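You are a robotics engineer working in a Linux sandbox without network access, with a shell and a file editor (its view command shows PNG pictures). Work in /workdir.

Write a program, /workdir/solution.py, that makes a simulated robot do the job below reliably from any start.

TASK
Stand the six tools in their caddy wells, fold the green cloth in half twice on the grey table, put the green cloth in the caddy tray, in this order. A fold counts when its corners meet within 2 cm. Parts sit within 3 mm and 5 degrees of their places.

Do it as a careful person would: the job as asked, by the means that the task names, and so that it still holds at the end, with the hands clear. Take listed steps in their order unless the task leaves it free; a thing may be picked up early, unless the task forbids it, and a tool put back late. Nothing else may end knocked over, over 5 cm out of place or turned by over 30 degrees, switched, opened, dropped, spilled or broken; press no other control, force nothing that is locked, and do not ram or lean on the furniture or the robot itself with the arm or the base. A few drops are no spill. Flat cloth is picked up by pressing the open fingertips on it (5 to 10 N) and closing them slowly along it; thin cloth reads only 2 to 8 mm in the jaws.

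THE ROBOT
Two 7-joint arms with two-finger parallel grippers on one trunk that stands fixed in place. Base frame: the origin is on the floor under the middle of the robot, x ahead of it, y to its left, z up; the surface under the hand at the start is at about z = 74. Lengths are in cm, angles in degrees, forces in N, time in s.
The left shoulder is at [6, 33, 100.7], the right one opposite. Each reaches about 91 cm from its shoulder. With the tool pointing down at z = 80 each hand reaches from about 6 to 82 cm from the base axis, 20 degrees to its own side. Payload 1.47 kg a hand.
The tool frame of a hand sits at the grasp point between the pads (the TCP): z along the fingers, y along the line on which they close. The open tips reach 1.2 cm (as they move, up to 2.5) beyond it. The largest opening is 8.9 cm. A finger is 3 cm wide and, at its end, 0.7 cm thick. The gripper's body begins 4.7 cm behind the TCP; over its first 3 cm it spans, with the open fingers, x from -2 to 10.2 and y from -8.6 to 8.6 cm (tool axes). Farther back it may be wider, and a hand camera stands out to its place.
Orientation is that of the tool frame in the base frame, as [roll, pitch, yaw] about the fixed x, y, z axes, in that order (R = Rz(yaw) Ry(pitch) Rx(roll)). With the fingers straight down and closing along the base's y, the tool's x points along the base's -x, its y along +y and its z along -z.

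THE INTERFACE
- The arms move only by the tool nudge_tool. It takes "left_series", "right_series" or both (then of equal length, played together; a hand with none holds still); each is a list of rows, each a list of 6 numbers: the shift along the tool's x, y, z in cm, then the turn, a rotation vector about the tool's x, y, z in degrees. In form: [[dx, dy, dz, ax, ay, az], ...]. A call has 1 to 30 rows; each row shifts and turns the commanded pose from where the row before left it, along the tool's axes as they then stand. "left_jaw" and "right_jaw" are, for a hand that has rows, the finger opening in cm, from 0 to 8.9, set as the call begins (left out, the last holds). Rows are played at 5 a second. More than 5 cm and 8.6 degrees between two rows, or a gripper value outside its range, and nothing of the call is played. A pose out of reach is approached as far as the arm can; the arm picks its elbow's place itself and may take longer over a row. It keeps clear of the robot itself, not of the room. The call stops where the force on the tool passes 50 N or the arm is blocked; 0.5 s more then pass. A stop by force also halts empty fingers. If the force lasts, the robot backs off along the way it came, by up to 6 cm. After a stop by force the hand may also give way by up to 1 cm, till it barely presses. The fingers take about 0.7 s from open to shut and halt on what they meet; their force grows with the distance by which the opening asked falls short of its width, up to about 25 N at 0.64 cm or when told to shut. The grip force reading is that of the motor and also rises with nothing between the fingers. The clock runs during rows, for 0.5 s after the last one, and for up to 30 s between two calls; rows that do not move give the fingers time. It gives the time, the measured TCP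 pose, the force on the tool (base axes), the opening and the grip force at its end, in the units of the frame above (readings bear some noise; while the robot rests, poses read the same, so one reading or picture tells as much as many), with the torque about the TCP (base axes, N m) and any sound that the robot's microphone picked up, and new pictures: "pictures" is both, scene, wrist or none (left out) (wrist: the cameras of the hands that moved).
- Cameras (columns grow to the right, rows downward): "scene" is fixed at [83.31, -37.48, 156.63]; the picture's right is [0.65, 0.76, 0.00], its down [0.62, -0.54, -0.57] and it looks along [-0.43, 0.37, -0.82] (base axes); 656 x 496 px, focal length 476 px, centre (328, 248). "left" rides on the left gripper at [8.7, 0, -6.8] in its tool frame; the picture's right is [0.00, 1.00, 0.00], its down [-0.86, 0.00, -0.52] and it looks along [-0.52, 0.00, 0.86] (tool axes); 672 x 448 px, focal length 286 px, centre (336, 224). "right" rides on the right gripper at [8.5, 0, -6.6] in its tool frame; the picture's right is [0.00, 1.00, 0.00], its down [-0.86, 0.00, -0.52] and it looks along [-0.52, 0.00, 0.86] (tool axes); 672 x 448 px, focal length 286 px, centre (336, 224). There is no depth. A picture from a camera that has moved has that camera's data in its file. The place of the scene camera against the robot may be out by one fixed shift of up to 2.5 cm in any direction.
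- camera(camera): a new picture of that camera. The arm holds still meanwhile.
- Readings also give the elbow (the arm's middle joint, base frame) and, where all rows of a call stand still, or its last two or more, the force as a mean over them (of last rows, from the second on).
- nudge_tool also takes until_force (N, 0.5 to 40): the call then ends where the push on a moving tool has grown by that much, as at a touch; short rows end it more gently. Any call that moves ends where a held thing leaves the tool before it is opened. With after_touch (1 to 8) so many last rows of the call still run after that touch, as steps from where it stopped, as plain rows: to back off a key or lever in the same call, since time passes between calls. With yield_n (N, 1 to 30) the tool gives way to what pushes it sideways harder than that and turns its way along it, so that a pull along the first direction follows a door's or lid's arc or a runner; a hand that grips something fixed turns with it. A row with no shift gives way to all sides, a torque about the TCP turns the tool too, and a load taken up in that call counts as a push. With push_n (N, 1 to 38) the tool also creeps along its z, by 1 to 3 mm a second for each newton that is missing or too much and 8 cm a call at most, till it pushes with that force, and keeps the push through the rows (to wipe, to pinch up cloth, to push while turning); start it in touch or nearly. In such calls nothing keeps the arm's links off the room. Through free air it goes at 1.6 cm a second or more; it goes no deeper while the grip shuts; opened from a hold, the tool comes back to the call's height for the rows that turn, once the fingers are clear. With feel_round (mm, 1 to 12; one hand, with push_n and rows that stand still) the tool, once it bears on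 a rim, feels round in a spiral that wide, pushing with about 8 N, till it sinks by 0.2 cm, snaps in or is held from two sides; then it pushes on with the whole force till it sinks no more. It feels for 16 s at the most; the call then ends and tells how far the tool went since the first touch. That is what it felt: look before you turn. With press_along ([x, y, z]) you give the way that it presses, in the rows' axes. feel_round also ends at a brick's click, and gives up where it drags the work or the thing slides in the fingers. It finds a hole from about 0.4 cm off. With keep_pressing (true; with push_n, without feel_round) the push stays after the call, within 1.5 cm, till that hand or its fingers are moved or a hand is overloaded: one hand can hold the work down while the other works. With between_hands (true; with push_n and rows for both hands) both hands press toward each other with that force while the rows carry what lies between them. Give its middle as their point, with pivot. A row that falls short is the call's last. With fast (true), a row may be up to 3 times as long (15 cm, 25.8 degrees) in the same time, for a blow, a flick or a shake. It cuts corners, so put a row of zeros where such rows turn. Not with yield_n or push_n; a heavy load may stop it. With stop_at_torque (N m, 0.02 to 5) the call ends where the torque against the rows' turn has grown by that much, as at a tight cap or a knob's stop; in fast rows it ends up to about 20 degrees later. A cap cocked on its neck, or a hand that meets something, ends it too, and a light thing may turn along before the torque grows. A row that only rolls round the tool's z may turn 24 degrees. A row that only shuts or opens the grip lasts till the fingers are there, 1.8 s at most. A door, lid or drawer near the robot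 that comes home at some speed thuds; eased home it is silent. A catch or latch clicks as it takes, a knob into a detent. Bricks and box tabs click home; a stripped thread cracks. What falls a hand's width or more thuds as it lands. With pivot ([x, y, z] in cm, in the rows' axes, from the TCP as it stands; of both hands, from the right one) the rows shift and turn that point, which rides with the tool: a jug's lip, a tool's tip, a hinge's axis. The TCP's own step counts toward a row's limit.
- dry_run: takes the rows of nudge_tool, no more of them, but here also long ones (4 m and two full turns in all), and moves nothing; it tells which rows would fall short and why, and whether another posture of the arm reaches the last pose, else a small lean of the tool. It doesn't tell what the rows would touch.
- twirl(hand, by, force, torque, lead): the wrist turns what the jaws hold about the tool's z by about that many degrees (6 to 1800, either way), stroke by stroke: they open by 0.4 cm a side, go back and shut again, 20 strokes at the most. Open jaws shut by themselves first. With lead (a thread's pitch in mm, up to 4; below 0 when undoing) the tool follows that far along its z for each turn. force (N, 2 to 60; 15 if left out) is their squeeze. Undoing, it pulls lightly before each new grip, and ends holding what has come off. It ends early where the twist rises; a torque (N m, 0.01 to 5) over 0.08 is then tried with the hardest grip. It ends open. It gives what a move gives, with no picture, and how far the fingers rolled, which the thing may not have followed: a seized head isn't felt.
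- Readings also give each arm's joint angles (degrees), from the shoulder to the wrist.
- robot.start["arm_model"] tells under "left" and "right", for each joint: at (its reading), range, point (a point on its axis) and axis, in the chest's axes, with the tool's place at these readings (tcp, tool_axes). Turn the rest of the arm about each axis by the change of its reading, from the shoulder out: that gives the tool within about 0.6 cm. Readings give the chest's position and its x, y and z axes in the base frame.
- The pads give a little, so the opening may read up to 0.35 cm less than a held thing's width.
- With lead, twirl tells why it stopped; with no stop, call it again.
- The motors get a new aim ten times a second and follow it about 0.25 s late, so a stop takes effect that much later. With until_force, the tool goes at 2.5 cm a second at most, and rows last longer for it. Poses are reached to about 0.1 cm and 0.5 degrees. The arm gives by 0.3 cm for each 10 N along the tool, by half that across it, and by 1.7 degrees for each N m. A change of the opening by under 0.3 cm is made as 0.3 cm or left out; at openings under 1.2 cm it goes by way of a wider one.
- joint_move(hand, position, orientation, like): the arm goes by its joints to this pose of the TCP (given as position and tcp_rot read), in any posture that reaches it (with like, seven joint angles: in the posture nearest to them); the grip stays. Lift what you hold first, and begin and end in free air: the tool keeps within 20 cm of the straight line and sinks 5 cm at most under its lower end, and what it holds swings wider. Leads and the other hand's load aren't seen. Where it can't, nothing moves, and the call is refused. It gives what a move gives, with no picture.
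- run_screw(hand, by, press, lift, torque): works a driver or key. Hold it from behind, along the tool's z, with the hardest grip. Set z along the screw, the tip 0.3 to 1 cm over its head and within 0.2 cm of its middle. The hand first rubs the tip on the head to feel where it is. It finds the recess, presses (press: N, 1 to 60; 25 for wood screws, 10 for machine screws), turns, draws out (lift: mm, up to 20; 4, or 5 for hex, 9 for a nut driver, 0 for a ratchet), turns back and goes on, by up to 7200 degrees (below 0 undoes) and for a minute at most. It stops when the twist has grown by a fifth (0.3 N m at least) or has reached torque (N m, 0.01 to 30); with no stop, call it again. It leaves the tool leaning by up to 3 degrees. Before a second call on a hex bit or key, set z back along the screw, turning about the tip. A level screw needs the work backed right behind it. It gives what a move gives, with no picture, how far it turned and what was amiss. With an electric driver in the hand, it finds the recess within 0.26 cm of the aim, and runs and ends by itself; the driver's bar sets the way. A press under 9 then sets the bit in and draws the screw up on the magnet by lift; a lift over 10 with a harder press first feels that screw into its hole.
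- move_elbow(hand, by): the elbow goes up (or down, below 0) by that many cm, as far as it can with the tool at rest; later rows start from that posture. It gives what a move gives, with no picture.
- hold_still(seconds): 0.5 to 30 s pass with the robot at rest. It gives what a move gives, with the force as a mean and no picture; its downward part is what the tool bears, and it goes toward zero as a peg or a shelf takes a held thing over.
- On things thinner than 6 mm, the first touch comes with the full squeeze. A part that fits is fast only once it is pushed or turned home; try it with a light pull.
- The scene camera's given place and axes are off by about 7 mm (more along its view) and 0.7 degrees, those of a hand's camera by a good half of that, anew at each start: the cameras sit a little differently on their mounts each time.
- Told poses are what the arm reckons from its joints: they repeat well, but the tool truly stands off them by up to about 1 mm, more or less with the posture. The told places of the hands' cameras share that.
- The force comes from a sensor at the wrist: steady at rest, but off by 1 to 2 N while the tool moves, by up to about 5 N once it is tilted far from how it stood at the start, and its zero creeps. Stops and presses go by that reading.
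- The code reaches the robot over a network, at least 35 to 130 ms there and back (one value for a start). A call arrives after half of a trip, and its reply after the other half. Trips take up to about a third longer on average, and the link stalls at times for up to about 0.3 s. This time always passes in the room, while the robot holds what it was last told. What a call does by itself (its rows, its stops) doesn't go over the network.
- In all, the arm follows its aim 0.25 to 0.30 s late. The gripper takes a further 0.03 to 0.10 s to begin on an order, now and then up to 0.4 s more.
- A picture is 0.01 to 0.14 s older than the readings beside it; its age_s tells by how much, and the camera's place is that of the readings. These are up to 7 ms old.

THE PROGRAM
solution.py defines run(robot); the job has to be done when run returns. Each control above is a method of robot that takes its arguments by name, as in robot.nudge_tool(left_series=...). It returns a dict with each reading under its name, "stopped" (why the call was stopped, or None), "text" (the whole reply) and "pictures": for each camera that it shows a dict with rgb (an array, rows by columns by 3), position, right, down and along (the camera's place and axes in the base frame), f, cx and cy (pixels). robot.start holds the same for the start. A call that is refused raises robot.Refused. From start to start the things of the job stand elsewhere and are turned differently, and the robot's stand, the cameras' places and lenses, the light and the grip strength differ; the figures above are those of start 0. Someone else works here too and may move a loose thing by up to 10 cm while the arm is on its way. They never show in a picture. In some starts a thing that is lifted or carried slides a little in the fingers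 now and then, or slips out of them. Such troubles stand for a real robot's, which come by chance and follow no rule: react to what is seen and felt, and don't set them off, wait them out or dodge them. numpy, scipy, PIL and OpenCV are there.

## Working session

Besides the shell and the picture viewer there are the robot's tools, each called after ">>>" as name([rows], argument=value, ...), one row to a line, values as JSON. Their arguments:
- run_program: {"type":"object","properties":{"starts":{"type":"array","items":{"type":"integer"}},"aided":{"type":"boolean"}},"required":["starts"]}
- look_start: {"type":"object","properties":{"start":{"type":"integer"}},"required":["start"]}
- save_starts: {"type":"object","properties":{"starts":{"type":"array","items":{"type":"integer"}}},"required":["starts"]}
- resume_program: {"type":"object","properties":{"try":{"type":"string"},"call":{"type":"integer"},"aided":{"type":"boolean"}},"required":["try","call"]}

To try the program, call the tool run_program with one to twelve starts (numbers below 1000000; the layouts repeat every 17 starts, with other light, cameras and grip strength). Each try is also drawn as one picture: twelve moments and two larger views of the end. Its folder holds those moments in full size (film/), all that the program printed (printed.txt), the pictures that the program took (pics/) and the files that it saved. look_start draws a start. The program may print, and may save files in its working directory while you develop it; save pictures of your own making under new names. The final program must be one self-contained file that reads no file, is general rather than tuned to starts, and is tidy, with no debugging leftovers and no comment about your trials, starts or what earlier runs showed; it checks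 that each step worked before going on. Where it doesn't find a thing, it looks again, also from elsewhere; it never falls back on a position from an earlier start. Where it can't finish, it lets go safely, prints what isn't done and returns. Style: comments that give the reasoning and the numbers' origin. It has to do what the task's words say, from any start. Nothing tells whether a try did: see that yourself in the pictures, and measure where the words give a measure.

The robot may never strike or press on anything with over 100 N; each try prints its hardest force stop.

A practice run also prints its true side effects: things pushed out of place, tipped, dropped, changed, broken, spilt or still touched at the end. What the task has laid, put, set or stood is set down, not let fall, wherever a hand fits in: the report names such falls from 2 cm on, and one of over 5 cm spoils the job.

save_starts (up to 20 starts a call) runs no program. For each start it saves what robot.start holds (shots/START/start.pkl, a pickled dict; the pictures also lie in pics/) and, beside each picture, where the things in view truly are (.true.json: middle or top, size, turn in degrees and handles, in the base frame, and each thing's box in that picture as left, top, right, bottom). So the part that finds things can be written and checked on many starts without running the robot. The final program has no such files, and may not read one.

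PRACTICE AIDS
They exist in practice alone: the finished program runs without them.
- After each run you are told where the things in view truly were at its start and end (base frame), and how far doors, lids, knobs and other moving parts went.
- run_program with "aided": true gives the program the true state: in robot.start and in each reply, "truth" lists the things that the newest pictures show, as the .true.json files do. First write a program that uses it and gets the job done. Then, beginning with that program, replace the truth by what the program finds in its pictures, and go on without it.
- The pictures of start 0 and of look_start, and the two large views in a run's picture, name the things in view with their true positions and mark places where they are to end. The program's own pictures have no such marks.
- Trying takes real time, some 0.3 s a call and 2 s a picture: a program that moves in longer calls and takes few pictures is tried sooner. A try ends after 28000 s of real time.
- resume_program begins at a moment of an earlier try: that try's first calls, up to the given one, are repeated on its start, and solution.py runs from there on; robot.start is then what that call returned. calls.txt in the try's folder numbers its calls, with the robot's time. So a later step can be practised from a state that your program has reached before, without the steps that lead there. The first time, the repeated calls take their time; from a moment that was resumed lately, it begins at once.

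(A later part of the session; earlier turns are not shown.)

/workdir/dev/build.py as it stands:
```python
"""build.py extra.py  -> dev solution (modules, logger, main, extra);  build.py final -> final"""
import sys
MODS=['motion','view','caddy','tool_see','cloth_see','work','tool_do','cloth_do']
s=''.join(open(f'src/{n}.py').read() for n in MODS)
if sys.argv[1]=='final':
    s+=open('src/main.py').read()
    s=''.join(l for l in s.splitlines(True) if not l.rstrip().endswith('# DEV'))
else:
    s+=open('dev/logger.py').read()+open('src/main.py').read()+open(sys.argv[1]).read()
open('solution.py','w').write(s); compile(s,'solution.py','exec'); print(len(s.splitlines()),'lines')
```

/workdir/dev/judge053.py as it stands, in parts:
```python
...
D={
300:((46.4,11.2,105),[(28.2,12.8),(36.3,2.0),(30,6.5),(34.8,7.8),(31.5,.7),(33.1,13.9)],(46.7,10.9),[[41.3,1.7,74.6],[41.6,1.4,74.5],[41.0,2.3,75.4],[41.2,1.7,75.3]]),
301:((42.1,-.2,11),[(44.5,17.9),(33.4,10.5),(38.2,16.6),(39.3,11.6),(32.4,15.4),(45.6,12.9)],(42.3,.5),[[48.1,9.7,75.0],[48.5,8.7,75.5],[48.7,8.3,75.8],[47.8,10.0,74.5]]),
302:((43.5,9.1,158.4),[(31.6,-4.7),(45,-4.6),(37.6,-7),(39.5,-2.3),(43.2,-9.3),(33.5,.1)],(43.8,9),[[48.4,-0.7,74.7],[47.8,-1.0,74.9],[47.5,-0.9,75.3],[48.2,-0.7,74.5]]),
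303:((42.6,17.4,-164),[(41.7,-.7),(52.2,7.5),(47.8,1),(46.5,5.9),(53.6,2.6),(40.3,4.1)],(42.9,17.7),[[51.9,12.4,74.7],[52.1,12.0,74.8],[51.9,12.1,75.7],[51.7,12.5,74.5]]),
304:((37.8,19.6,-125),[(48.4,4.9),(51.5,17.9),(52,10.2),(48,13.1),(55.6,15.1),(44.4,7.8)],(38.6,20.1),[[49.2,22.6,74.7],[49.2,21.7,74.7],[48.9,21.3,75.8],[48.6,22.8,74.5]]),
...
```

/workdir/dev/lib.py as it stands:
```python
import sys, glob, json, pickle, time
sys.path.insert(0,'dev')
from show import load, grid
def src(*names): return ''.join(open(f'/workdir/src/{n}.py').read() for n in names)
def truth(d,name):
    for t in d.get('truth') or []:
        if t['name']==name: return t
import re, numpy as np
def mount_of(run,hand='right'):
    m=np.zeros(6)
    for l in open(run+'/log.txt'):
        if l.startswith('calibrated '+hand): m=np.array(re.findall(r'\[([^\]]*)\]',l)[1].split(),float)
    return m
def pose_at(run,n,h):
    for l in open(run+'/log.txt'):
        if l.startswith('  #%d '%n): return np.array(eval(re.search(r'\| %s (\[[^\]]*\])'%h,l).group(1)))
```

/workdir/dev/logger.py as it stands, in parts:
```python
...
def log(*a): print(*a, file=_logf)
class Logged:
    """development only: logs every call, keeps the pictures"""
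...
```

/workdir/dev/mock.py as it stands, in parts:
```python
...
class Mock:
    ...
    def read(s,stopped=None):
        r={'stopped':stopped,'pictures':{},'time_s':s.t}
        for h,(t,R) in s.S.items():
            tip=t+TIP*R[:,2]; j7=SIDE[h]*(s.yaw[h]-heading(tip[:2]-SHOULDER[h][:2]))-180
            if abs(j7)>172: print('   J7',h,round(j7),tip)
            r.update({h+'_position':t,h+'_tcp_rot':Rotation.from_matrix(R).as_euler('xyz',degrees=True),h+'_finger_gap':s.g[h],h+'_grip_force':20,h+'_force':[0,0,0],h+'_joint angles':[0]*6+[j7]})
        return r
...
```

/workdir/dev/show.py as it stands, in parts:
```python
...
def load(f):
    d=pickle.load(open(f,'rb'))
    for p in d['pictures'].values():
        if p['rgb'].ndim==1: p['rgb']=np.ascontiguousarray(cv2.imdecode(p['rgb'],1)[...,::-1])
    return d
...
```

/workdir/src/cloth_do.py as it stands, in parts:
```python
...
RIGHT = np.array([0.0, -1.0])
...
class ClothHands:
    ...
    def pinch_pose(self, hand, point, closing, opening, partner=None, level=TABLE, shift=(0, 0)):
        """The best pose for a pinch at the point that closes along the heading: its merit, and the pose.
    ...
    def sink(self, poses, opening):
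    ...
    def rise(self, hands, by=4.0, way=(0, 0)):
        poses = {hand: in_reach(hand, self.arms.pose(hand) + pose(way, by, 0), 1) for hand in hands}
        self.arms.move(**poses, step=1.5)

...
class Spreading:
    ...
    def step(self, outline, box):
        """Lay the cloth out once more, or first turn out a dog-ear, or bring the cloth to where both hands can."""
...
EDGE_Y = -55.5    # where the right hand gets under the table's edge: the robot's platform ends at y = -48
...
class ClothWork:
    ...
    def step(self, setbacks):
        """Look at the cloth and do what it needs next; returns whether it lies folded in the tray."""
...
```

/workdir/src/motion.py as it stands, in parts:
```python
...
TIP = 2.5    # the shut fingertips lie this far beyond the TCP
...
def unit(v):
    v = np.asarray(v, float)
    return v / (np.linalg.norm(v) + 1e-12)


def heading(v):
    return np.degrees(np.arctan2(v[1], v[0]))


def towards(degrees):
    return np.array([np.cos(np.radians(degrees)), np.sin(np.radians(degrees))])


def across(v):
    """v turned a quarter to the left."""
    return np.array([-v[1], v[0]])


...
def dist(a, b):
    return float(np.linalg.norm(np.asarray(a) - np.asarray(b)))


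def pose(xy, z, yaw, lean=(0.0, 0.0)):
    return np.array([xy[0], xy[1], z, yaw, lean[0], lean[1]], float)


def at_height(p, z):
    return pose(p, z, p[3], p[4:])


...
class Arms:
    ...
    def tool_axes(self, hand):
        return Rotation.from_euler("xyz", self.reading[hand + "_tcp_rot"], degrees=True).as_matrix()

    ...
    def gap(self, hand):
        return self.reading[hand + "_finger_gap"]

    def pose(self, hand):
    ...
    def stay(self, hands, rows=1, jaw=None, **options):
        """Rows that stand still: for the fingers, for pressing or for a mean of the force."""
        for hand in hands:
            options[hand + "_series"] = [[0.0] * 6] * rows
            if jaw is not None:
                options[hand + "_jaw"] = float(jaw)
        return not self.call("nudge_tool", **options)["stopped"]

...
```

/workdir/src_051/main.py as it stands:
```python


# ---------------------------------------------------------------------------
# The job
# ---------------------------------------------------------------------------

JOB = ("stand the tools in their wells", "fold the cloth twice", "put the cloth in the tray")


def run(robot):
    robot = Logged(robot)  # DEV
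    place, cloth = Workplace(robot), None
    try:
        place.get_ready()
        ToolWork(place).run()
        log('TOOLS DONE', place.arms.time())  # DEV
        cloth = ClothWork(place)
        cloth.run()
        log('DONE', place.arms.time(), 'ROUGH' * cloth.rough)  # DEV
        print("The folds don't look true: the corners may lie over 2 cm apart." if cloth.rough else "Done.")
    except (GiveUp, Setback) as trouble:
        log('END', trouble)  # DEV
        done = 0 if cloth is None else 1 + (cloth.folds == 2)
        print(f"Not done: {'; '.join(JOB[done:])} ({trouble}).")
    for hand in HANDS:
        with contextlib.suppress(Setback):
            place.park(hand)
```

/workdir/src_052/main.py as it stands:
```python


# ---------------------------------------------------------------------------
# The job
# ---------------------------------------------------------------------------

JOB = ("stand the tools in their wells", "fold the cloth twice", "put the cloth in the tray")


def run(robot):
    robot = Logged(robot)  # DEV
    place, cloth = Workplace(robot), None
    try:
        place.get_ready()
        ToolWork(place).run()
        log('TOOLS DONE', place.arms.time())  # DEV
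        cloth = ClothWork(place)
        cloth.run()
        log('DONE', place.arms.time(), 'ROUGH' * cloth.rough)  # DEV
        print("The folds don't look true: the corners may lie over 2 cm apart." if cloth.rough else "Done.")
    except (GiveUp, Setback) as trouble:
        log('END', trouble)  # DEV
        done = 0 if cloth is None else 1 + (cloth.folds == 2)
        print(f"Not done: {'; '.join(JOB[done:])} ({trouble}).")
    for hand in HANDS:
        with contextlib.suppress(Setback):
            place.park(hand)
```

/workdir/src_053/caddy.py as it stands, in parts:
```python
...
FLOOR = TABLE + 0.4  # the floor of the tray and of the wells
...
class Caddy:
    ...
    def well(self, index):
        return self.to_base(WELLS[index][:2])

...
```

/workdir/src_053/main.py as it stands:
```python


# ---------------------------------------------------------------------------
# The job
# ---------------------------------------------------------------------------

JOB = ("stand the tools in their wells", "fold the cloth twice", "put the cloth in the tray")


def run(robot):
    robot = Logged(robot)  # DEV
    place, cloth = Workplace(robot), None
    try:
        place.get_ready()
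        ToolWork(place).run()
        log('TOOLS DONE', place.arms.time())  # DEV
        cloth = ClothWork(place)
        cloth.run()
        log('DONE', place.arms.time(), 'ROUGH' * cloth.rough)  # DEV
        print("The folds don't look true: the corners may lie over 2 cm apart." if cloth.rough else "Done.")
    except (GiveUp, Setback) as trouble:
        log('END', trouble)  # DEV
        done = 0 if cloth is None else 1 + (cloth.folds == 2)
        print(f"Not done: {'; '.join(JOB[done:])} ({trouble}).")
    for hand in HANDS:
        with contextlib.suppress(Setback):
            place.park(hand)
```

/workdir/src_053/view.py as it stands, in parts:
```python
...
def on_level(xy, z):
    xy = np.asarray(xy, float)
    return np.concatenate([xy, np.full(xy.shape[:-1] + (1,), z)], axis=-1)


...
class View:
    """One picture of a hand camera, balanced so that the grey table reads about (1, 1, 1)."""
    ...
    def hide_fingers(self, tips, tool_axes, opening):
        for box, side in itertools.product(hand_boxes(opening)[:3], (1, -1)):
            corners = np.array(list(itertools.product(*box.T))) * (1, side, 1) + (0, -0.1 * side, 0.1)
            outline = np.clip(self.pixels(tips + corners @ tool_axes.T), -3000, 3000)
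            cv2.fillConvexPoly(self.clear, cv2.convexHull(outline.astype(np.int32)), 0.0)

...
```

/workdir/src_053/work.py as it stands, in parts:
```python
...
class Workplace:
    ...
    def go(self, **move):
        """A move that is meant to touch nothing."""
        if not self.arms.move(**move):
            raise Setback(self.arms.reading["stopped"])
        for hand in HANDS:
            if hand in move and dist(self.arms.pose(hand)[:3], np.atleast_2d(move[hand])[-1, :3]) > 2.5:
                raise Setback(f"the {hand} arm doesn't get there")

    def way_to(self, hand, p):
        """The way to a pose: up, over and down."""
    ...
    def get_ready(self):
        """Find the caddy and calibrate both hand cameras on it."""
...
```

View /workdir/viz/a.png

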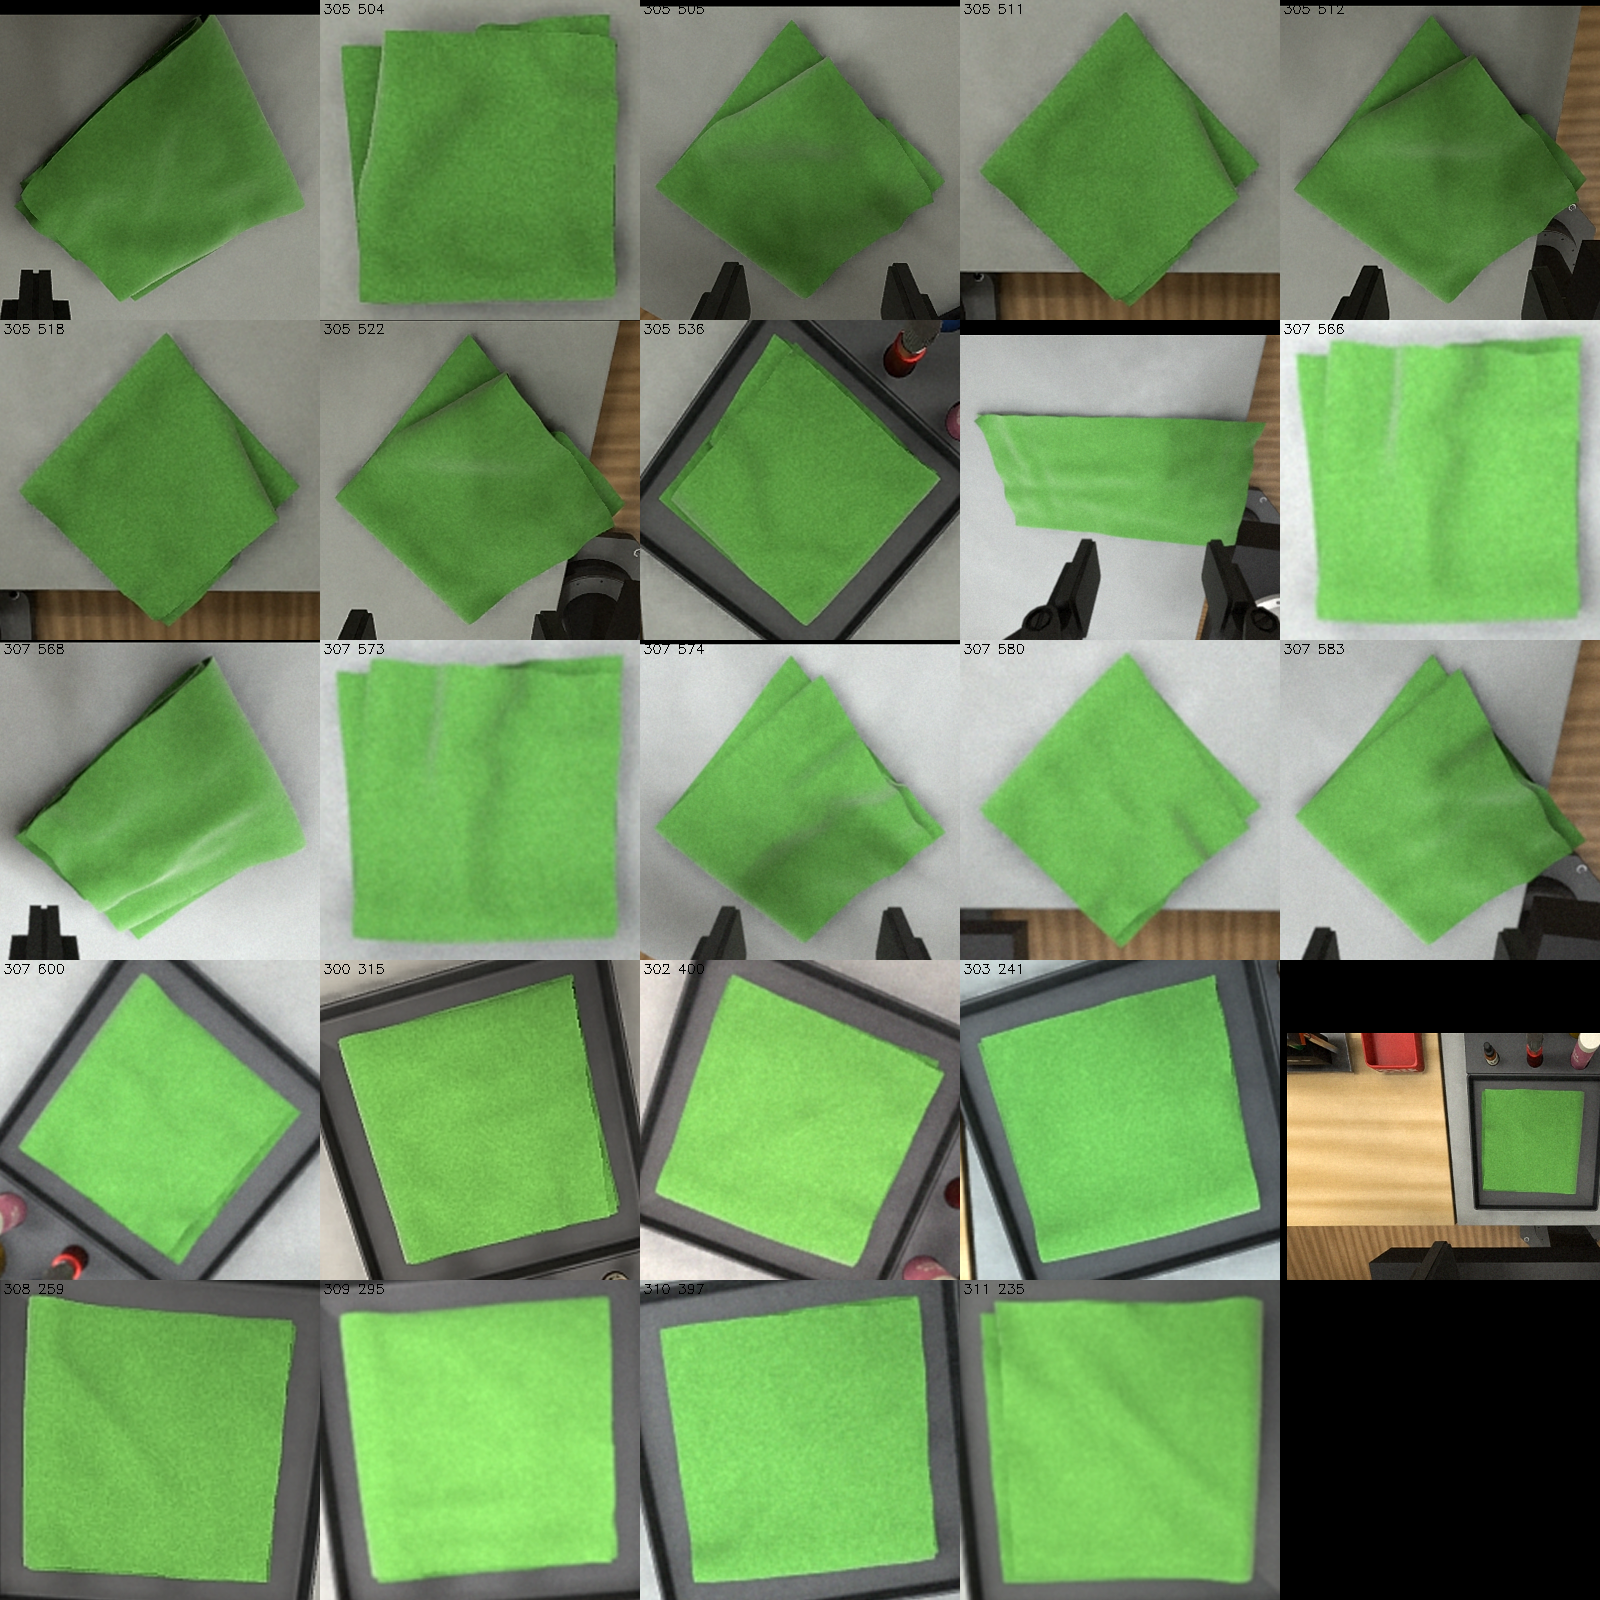

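```bash
cd /workdir && cat >> dev/judge053.py <<'EOF'
print()
for k,(tr,tools,mid,c) in D.items():
    c=np.array(c); c=c[np.argsort(-c[:,2],kind='stable')]; d=c[:,:2].mean(0)-mid; d/=np.linalg.norm(d)
    a=np.arctan2(d[1],d[0])+np.radians(225); A=np.array([[np.cos(a),np.sin(a)],[-np.sin(a),np.cos(a)]])
    print(k,*[np.r_[(p-c[3])[:2]@A.T,p[2]-c[3,2]].round(1) for p in c[:3]])
EOF
python3 dev/judge053.py | tail -12; cat dev/base1.py; ls runs/053_start301/pics | head -24 | tr '\n' ' '; tail -42 runs/053_start304/calls.txt | tr '\n' ';'
```

```text
300 [1.  0.4 0.9] [0.4 0.3 0.8] [0.4 0.2 0.1]
301 [1.8 0.6 1.3] [1.4 0.5 1. ] [0.3 0.2 0.5]
302 [0.6 0.4 0.8] [0.3 0.4 0.4] [-0.2 -0.1  0.2]
303 [-0.1  0.4  1.2] [-0.3  0.6  0.3] [-0.2  0.1  0.2]
304 [1.1 1.1 1.3] [-0.2  0.6  0.2] [0.6 1.1 0.2]
305 [ 1.1 -0.6  1.3] [-0.7 -0.4  0.4] [0.8 0.3 0.1]
306 [0.6 0.2 0.8] [0.4 0.1 0.5] [0.1 0.1 0.3]
307 [ 1.4 -0.3  1.3] [ 0.  -0.4  1. ] [ 0.5 -0.2  0.9]
308 [ 0.1 -0.3  1.2] [-0.2 -0.3  0.9] [ 0.4 -0.1  0.3]
309 [0.3 0.1 0.7] [-0.1 -0.1  0.2] [0.5 0.2 0.1]
310 [-0.5 -0.   0.4] [0.2 0.1 0.1] [-0.7  0.2  0.1]
311 [0.7 0.6 0.9] [-0.2  0.2  0.3] [0.8 0.5 0. ]
BIAS = 0.15; FOLD1 = (4.5, 8); SWAY = 2
def guarded(c, f, *a):
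    try: return f(c, *a)
    except (ValueError, TypeError, IndexError, c.arms.robot.Refused) as e: log("SETBACK code", repr(e))
    except Setback as s:
        log('SETBACK', s); c.hands.release(); raise GiveUp('stop')
def close(c, hs, opening, push, step=0.75):
    c.arms.stay(hs, 2, push_n=push)
    for g in (*np.arange(opening - step, 1.4, -step), 0): c.arms.stay(hs, 1, jaw=g, push_n=push)
def turned(p, about, by, to):
    R = np.array([towards(by), across(towards(by))]).T
    return pose(to + R @ (p[:2] - about), p[2], p[3] + by, R @ p[4:])
def layers(c, label, u=None):
    """true corners in the order of the stack, from the top, in (u: away from fold 2, v: away from fold 1)"""
    C = DEV_corners(c)[c.stack]; ref = C[1:3].mean(0); u, v = c.u, c.v
    log('**', label, *['%s(%.1f %.1f %.1f)' % ('ABCD'[k], (p - ref)[:2] @ u, (p - ref)[:2] @ v, p[2] - 74.1) for k, p in zip(c.stack, C)],
        'max', DEV_meet(c).split()[-1][:-1], 'g %.2f %.2f' % (c.arms.gap('left'), c.arms.gap('right')), c.arms.robot.n)
def pairs(c, label):
    C = DEV_corners(c); v = -c.fold_way
    log('**', label, *['%s(%.1f %.1f %.1f)' % ('ABCD'[t], (C[t] - C[b])[:2] @ across(v), (C[t] - C[b])[:2] @ v, C[t, 2] - 74.1) for t, b in c.pairs], c.arms.robot.n)
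def to_fold1(c, n=7, allowed=1.3):
    c.allowed = allowed
    for k in range(n):
        o = c.hands.look(0); DEV_state(c, o, o.box(RIGHT)); C = DEV_corners(c)
        try:
            if (ends := c.middle_line(o)) is not None:
                line = ends[1] - ends[0]; a, b = (C[:, :2] - np.mean(ends, axis=0)) @ line, (C[:, :2] - np.mean(ends, axis=0)) @ across(line)
                c.pairs = [(int(np.argmax(s * a + b)), int(np.argmax(s * a - b))) for s in (-1, 1)]
                log('** aim1', *['%.1f' % ((e - C[list(p), :2].mean(0)) @ across(unit(line))) for e, p in zip(ends, c.pairs)])
                c.fold_once(o, ends)
            elif k < n - 1: c.allowed += 0.2 * (o.area > 930); c.spreading.step(o)
        except Setback as s: log('SETBACK', s); c.hands.put_down()
        if c.folds: return True
def bare(robot):
    place = Workplace(Logged(robot)); place.find_caddy()
    for t in place.tools:
        tr = place.arms.robot.truth(t.name)
        if tr: t.foot = on_level(tr['centre'][:2], FLOOR)
    place.calibrate('right')
    c = ClothWork(place)
    c.rng = np.random.default_rng(int(abs(sum(robot.start['left_joint angles']) * 100 + sum(robot.start['right_position']) * 1000)))
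    return c
def see(c):
    o = c.hands.look(c.folds); return o, o.box(c.fold_way)
def shot(c, label, both=False):
    c.arms.stay(['right'], 1, pictures='both' if both else 'wrist'); rel(c, label)
def rel(c, label):
    """corners from the top of the stack, along u (the carry) and v (toward the open edge), from the lowest"""
    C = DEV_corners(c)[c.stack]; ref = C[3]
    log('**', label, *['%s(%.1f %.1f %.1f)' % ('ABCD'[k], (p - ref)[:2] @ c.u, (p - ref)[:2] @ c.v, p[2] - 74.1) for k, p in zip(c.stack[:3], C)],
        'ABCD'[c.stack[3]], 'moved (%.1f %.1f)' % ((ref - c.ref0)[:2] @ c.u, (ref - c.ref0)[:2] @ c.v), 'max', DEV_meet(c).split()[-1][:-1], 'g %.2f' % c.arms.gap('right'), c.arms.robot.n)
def order(c, box, u):
    C = DEV_corners(c); c.u, c.v = u, -box.way
    s = (C[:, :2] - box.middle) @ u; a, b = np.flatnonzero(s < 0), np.flatnonzero(s > 0)
    c.stack = [*a[np.argsort(C[a, 2])], *b[np.argsort(-C[b, 2])]]; c.ref0 = C[c.stack[3]]
000_left.json 000_left.png 000_right.json 000_right.png 000_scene.json 000_scene.png 002_left.json 002_left.png 005_right.json 005_right.png 007_right.json 007_right.png 008_right.json 008_right.png 010_right.json 010_right.png 013_left.json 013_left.png 014_left.json 014_left.png 016_left.json 016_left.png 017_left.json 017_left.png 164 432.2 s nudge_tool;165 434.7 s nudge_tool;166 439.8 s nudge_tool;167 441.2 s nudge_tool;168 442.1 s nudge_tool;169 443.4 s nudge_tool;170 448.7 s nudge_tool;171 449.8 s nudge_tool;172 451.1 s nudge_tool;173 452.3 s nudge_tool;174 457.6 s nudge_tool;175 462.8 s nudge_tool;176 466.9 s nudge_tool;177 469.1 s nudge_tool;178 470.6 s nudge_tool;179 471.9 s nudge_tool;180 477.4 s nudge_tool;181 480.3 s nudge_tool;182 484.4 s nudge_tool;183 486.7 s nudge_tool;184 487.6 s nudge_tool;185 494.1 s nudge_tool;186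 495.3 s nudge_tool;187 499.8 s nudge_tool;188 501.6 s nudge_tool;189 505.0 s nudge_tool;190 508.7 s nudge_tool;191 511.2 s nudge_tool;192 516.5 s nudge_tool;193 517.8 s nudge_tool;194 518.7 s nudge_tool;195 520.0 s nudge_tool;196 524.7 s nudge_tool;197 525.8 s move_elbow;198 532.5 s nudge_tool;199 536.8 s nudge_tool;200 542.4 s nudge_tool;201 543.5 s nudge_tool;202 546.2 s nudge_tool;203 548.1 s nudge_tool;204 552.3 s nudge_tool;205 556.6 s nudge_tool;
```

```bash
cd /workdir && cat > dev/offcal.py <<'EOF'
"""calibration of an unlogged run, redone from its pictures"""
from lib import *
exec(src('motion','view','caddy','tool_see','cloth_see','work','tool_do','cloth_do')); log=lambda *a:None
CAM={'left':np.array([8.7,0,-6.8]),'right':np.array([8.5,0,-6.6])}; CA=np.array([[0,1,0],[-.857,0,-.515],[-.515,0,.857]]).T
def pview(f,mount=np.zeros(6),gap=8.9):
    p=json.load(open(f[:-3]+'json')); p['rgb']=cv2.imread(f)[...,::-1]; v=View(p,mount); h='left' if 'left' in f else 'right'
    R=v.told_axes@CA.T; v.hide_fingers(v.told_origin-R@CAM[h]+TIP*R[:,2],R,gap); return v
def cal(run):
    fs=iter([f for f in sorted(glob.glob(run+'/pics/*.png')) if '/000_' not in f])
    place=Workplace(type('R',(),{'start':{}})); place.park=lambda h:None
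    def look(h,p):
        f=next(fs); assert h in f,(h,f); return pview(f,place.mount[h])
    place.look=look; place.get_ready(); return place
if __name__=='__main__':
    out={}
    for run in sorted(glob.glob('runs/'+sys.argv[1])):
        p=cal(run); out[run[5:]]=(p.caddy.place.round(3).tolist(),p.mount['left'].round(3).tolist(),p.mount['right'].round(3).tolist(),float(p.table.near),float(p.table.left)); print(run,out[run[5:]])
    try: old=json.load(open('dev/cals.json'))
    except Exception: old={}
    json.dump({**old,**out},open('dev/cals.json','w'))
EOF
time python3 dev/offcal.py '053_start*'; sed -n 155,166p runs/053_start304/calls.txt | tr '\n' ';'
```

```text
runs/053_start300 ([41.672, 10.012, 104.471], [0.301, 0.008, 0.253, -0.402, 0.217, 0.238], [-0.189, -0.634, -0.228, 0.369, 0.46, -0.082], 18.5, 24.293738760269072)
runs/053_start301 ([41.093, 4.765, 11.442], [0.142, -0.012, 0.734, 0.116, 0.31, 0.01], [0.009, 0.13, 1.224, -0.055, 0.05, 0.305], 23.5, 24.5)
runs/053_start302 ([41.633, 4.55, 158.333], [0.152, -0.487, -0.094, -0.168, 0.02, 0.485], [-0.396, -0.263, -0.231, -0.468, -0.189, 0.298], 18.5, 24.0)
runs/053_start303 ([44.121, 12.59, 195.936], [-0.09, -0.602, 0.176, -0.262, -0.02, -0.212], [0.095, -0.234, 0.196, 0.098, -0.126, -0.057], 23.0, 29.500060019559633)
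runs/053_start304 ([41.95, 16.746, 234.495], [0.292, 0.151, 0.931, -0.346, 0.067, 0.282], [0.655, -0.098, -1.345, -0.452, -0.132, 0.083], 19.0, 34.357213835916525)
runs/053_start305 ([45.916, 12.468, 231.222], [0.434, -0.074, -0.774, -0.568, 0.179, -0.096], [0.16, -0.114, -0.443, -0.418, -0.241, -0.459], 24.5, 30.140865385567324)
runs/053_start306 ([42.477, 14.738, 269.253], [-0.523, -0.429, -0.517, -0.129, 0.259, -0.305], [-0.26, -0.203, -0.192, 0.105, -0.262, 0.549], 23.5, 28.5)
runs/053_start307 ([41.737, 0.566, 52.11], [-0.152, -0.464, 0.08, -0.111, 0.344, -0.099], [-0.133, 0.029, -0.826, 0.005, 0.049, -0.175], 18.5, 19.0)
runs/053_start308 ([36.972, 10.176, 86.404], [0.133, 0.027, 0.366, -0.098, -0.221, 0.139], [-0.237, -0.217, -1.439, 0.028, 0.531, 0.094], 18.5, 24.0)
runs/053_start309 ([44.417, 4.125, 94.134], [-0.077, -0.376, -0.312, -0.073, -0.606, -0.019], [-0.338, 0.043, 0.707, 0.27, -0.037, 0.007], 18.5, 24.5)
runs/053_start310 ([42.644, -3.531, 188.656], [-0.486, -0.481, 0.329, 0.197, 0.312, -0.311], [0.051, 0.54, -0.823, 0.108, 0.301, -0.974], 23.5, 13.5)
runs/053_start311 ([39.567, 1.617, 272.165], [0.191, -0.061, -0.745, -0.25, -0.052, -0.037], [-0.068, -0.003, -0.231, -0.529, 0.136, 0.244], 19.0, 24.0)
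155 406.2 s nudge_tool;156 410.5 s nudge_tool;157 413.2 s nudge_tool;158 414.1 s nudge_tool;159 419.6 s nudge_tool;160 420.8 s nudge_tool;161 425.3 s nudge_tool;162 426.9 s nudge_tool;163 428.4 s nudge_tool;164 432.2 s nudge_tool;165 434.7 s nudge_tool;166 439.8 s nudge_tool;
real	0m27.467s
user	0m25.442s
sys	0m0.573s
```

```bash
cd /workdir && cat > dev/base2.py <<'EOF'

CALS = __CALS__
MOMENTS = {455.2: ('053_start301', 'CBAD', 23.5), 428.4: ('053_start304', 'CBAD', 18.5)}
def restore(robot, folds=1):
    t = robot.start['time_s']; key = min(MOMENTS, key=lambda m: abs(m - t)) if not globals().get('KEY') else KEY
    name, stack, edge = MOMENTS[key]; cad, ml, mr, near, left = CALS[name]
    place = Workplace(Logged(robot)); place.caddy = Caddy(cad); place.mount = {'left': np.array(ml), 'right': np.array(mr)}; place.table.near, place.table.left = near, left
    for t in place.tools: t.foot = on_level(place.caddy.well(t.well), FLOOR); t.sunk = 2.0
    c = ClothWork(place); c.hands.edge = edge; c.folds, c.fold_way = folds, -RIGHT; c.hands.where = np.array([edge + 14, EDGE_Y + 2.4]); c.stack = ['ABCD'.index(k) for k in stack]
    log('** restored', name)
    return c
def tell(c, label):
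    t = c.arms.robot.truth('green cloth')
    if not t: return log('**', label, 'not shown')
    C = np.array(t['own_corners'])[c.stack]; m = np.linalg.norm(C[:, None] - C, axis=2).max()
    if c.hands.held or c.arms.pose('right')[2] < 78 and c.arms.gap('right') > 0.3 and dist(C.mean(0), c.arms.pose('right')[:3]) < 5:
        s = 'tool ' + ' '.join(str(np.round((p - c.arms.pose('right')[:3]) @ c.arms.tool_axes('right'), 1)) for p in C)
    else:
        a = towards(heading(C[:, :2].mean(0) - np.array(t['centre'][:2])) + 225)
        s = ' '.join('(%.1f %.1f %.1f)' % ((p - C[3])[:2] @ a, (p - C[3])[:2] @ across(a), p[2] - C[3, 2]) for p in C[:3]) + ' z%.1f' % C[3, 2]
    log('** %-10s' % label, s, 'max %.1f' % m, 'g %.2f' % c.arms.gap('right'), c.arms.robot.n)
def watch(c):
    """a picture, and so the truth, after every call of the right hand once the second fold is made"""
    call = c.arms.call
    def watched(control, **a):
        on = c.folds == 2 and control == 'nudge_tool' and 'right_series' in a and c.watching
        if on: a['pictures'] = 'wrist'
        r = call(control, **a)
        if on: tell(c, 'z%.0f' % c.arms.pose('right')[2])
        return r
    c.arms.call = watched; c.watching = True
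def DEV_shot(s, label): pass
def tray_pat(c, depth=1.6, push=8, rows=4):
    t = c.arms.robot.truth('green cloth'); C = np.array(t['own_corners']); inward = unit(np.array(t['centre'][:2]) - C[:, :2].mean(0))
    merit, p = c.hands.pinch_pose('right', C[c.stack[3], :2] + depth * inward, heading(inward), 0, level=FLOOR)
    log('** pat', depth, push, rows, merit, p)
    c.watching = False
    c.place.go(right=c.place.way_to('right', at_height(p, FLOOR + 6)), jaw=0)
    c.hands.sink({'right': p}, 0); c.watching = True
    c.arms.stay(['right'], rows, push_n=push); c.hands.rise(['right']); c.arms.stay(['right'], 10)
def guarded(f):
    def run(robot):
        try: f(robot)
        except (GiveUp, Setback) as e: log('END', e)
        except Exception as e:
            import traceback; log('CRASH', traceback.format_exc()); print('CRASH', e)
    return run
EOF
cat > dev/m_t1.py <<'EOF'
@guarded
def run(robot):
    c = restore(robot); watch(c)
    for k in range(8):
        if c.step(0): break
    c.arms.stay(['right'], 20)
    tray_pat(c); tray_pat(c, 3.0, 15, 25)
EOF
cat > dev/mk2.sh <<'EOF'
python3 - "$1" <<'PY'
import sys
open('/workdir/dev/_x.py','w').write(open('/workdir/dev/base2.py').read().replace('__CALS__',open('/workdir/dev/cals.json').read())+open(sys.argv[1]).read())
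PY
python3 dev/build.py dev/_x.py
EOF
bash dev/mk2.sh dev/m_t1.py; python3 - <<'EOF'
import sys; sys.path.insert(0,'/workdir/dev')
from lib import *
print(truth(load(sorted(glob.glob('/workdir/runs/052_start203/r*.pkl'))[-1]),'green cloth'))
EOF
```

```text
2348 lines
{'name': 'green cloth', 'centre': [43.3, 15.8, 74.8], 'corners': [[31.9, 14.8, 75.3], [44.1, 5.0, 75.5], [53.7, 16.9, 74.6], [41.7, 26.8, 74.7]], 'top_z': 76.3, 'own_corners': [[53.7, 16.9, 74.8], [53.6, 17.3, 74.9], [53.6, 16.9, 75.5], [53.7, 16.9, 74.6]], 'lies_open': 0.26}
```

>>> resume_program(try="runs/053_start301", call=185, aided=true)

```text
start 301: the program ran to its end; ended at 618 s after 57 calls; force stops 0; side effects: none; picture: runs/054_start301/film.png
truly, at the start (base frame, cm): putty pot middle [45.7, 4.8, 76.9], turned 11.0 degrees; lens fluid bottle middle [38.8, 3.9, 77.4], turned 11.0 degrees; air blower middle [43.6, -4.8, 79.8], turned 11.0 degrees; red lens brush middle [37.3, -6.6, 78.8], turned 11.0 degrees; screen spray middle [50.0, -3.0, 79.5], turned 11.0 degrees; swab tube middle [33.8, 1.9, 78.5], turned 11.0 degrees; green cloth middle [50.1, -30.1, 75.6], its own corners [[53.5, -19.9, 74.1], [48.6, -26.8, 74.1], [41.5, -42.5, 74.1], [57.3, -30.8, 74.1]], 21% lying open; grey table top [63.5, -42.2, 74.0], turned -90.0 degrees; caddy tray top [42.1, -0.2, 74.4], turned 11.0 degrees; cleaning caddy middle [41.1, 4.7, 75.2], turned 11.0 degrees; scrap tray middle [53.5, 30.5, 75.2], turned -90.0 degrees; battery cell middle [51.3, 42.1, 78.1], turned -90.0 degrees
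truly, at the end (base frame, cm): putty pot middle [44.5, 17.9, 76.9], turned 11.0 degrees; lens fluid bottle middle [33.5, 10.5, 77.4], turned -34.0 degrees; air blower middle [38.2, 16.6, 79.8], turned 11.0 degrees; red lens brush middle [39.3, 11.6, 78.8], turned 9.0 degrees; screen spray middle [32.4, 15.4, 79.5], turned 12.0 degrees; swab tube middle [45.6, 12.9, 78.5], turned 11.0 degrees; green cloth middle [42.8, 1.0, 74.8], its own corners [[49.1, 9.6, 75.0], [48.8, 9.3, 75.4], [49.1, 8.7, 75.9], [48.5, 10.3, 74.5]], 26% lying open; grey table top [63.5, -42.2, 74.0], turned -90.0 degrees; caddy tray top [42.1, -0.2, 74.4], turned 11.0 degrees; cleaning caddy middle [41.1, 4.7, 75.2], turned 11.0 degrees; scrap tray middle [53.5, 30.5, 75.2], turned -90.0 degrees; thumb nut middle [51.3, 39.2, 83.6], turned -90.0 degrees; contact lid middle [51.3, 45.5, 82.2], turned -90.0 degrees; cell frame middle [51.3, 45.5, 81.0], turned -90.0 degrees; powerpack base middle [51.3, 45.5, 79.0], turned -90.0 degrees; cell stand middle [51.3, 60.5, 75.1], turned -90.0 degrees
```

>>> resume_program(try="runs/053_start304", call=163, aided=true)

```text
start 304: the program ran to its end; ended at 592 s after 57 calls; force stops 0; side effects: none; picture: runs/055_start304/film.png
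truly, at the start (base frame, cm): putty pot middle [38.6, 13.5, 76.9], turned -125.0 degrees; lens fluid bottle middle [43.1, 18.9, 77.4], turned -125.0 degrees; air blower middle [33.5, 21.9, 79.8], turned -125.0 degrees; red lens brush middle [36.9, 27.5, 78.8], turned -125.0 degrees; screen spray middle [30.1, 16.1, 79.5], turned -125.0 degrees; swab tube middle [45.3, 23.8, 78.5], turned -125.0 degrees; green cloth middle [43.9, -19.5, 75.5], its own corners [[51.0, -10.1, 74.1], [42.5, -16.4, 74.1], [33.3, -31.0, 74.1], [53.4, -23.3, 74.1]], 27% lying open; grey table top [58.5, -32.2, 74.0], turned -90.0 degrees; caddy tray top [37.8, 19.5, 74.4], turned -125.0 degrees; cleaning caddy middle [41.9, 16.7, 75.2], turned -125.0 degrees; thumb nut middle [46.3, 49.2, 83.6], turned -90.0 degrees; scrap tray middle [48.5, 40.5, 75.2], turned -90.0 degrees; contact lid middle [46.3, 55.5, 82.2], turned -90.0 degrees; cell frame middle [46.3, 55.5, 81.0], turned -90.0 degrees
truly, at the end (base frame, cm): putty pot middle [48.4, 4.9, 76.9], turned -125.0 degrees; lens fluid bottle middle [51.5, 17.9, 77.4], turned -95.0 degrees; air blower middle [52.0, 10.2, 79.8], turned -125.0 degrees; red lens brush middle [48.0, 13.1, 78.8], turned -125.0 degrees; screen spray middle [55.6, 15.1, 79.5], turned -124.0 degrees; swab tube middle [44.4, 7.8, 78.5], turned -125.0 degrees; green cloth middle [38.7, 20.0, 74.8], its own corners [[49.4, 22.3, 74.8], [49.2, 21.4, 74.7], [49.1, 21.2, 75.5], [48.7, 22.6, 74.5]], 27% lying open; grey table top [58.5, -32.2, 74.0], turned -90.0 degrees; caddy tray top [37.8, 19.6, 74.4], turned -125.0 degrees; cleaning caddy middle [41.9, 16.8, 75.2], turned -125.0 degrees; scrap tray middle [48.5, 40.5, 75.2], turned -90.0 degrees; thumb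 nut middle [46.3, 49.2, 83.6], turned -90.0 degrees; contact lid middle [46.3, 55.5, 82.2], turned -90.0 degrees; cell frame middle [46.3, 55.5, 81.0], turned -90.0 degrees; thumb nut middle [46.3, 61.8, 83.6], turned -90.0 degrees; powerpack base middle [46.3, 55.5, 79.0], turned -90.0 degrees
```

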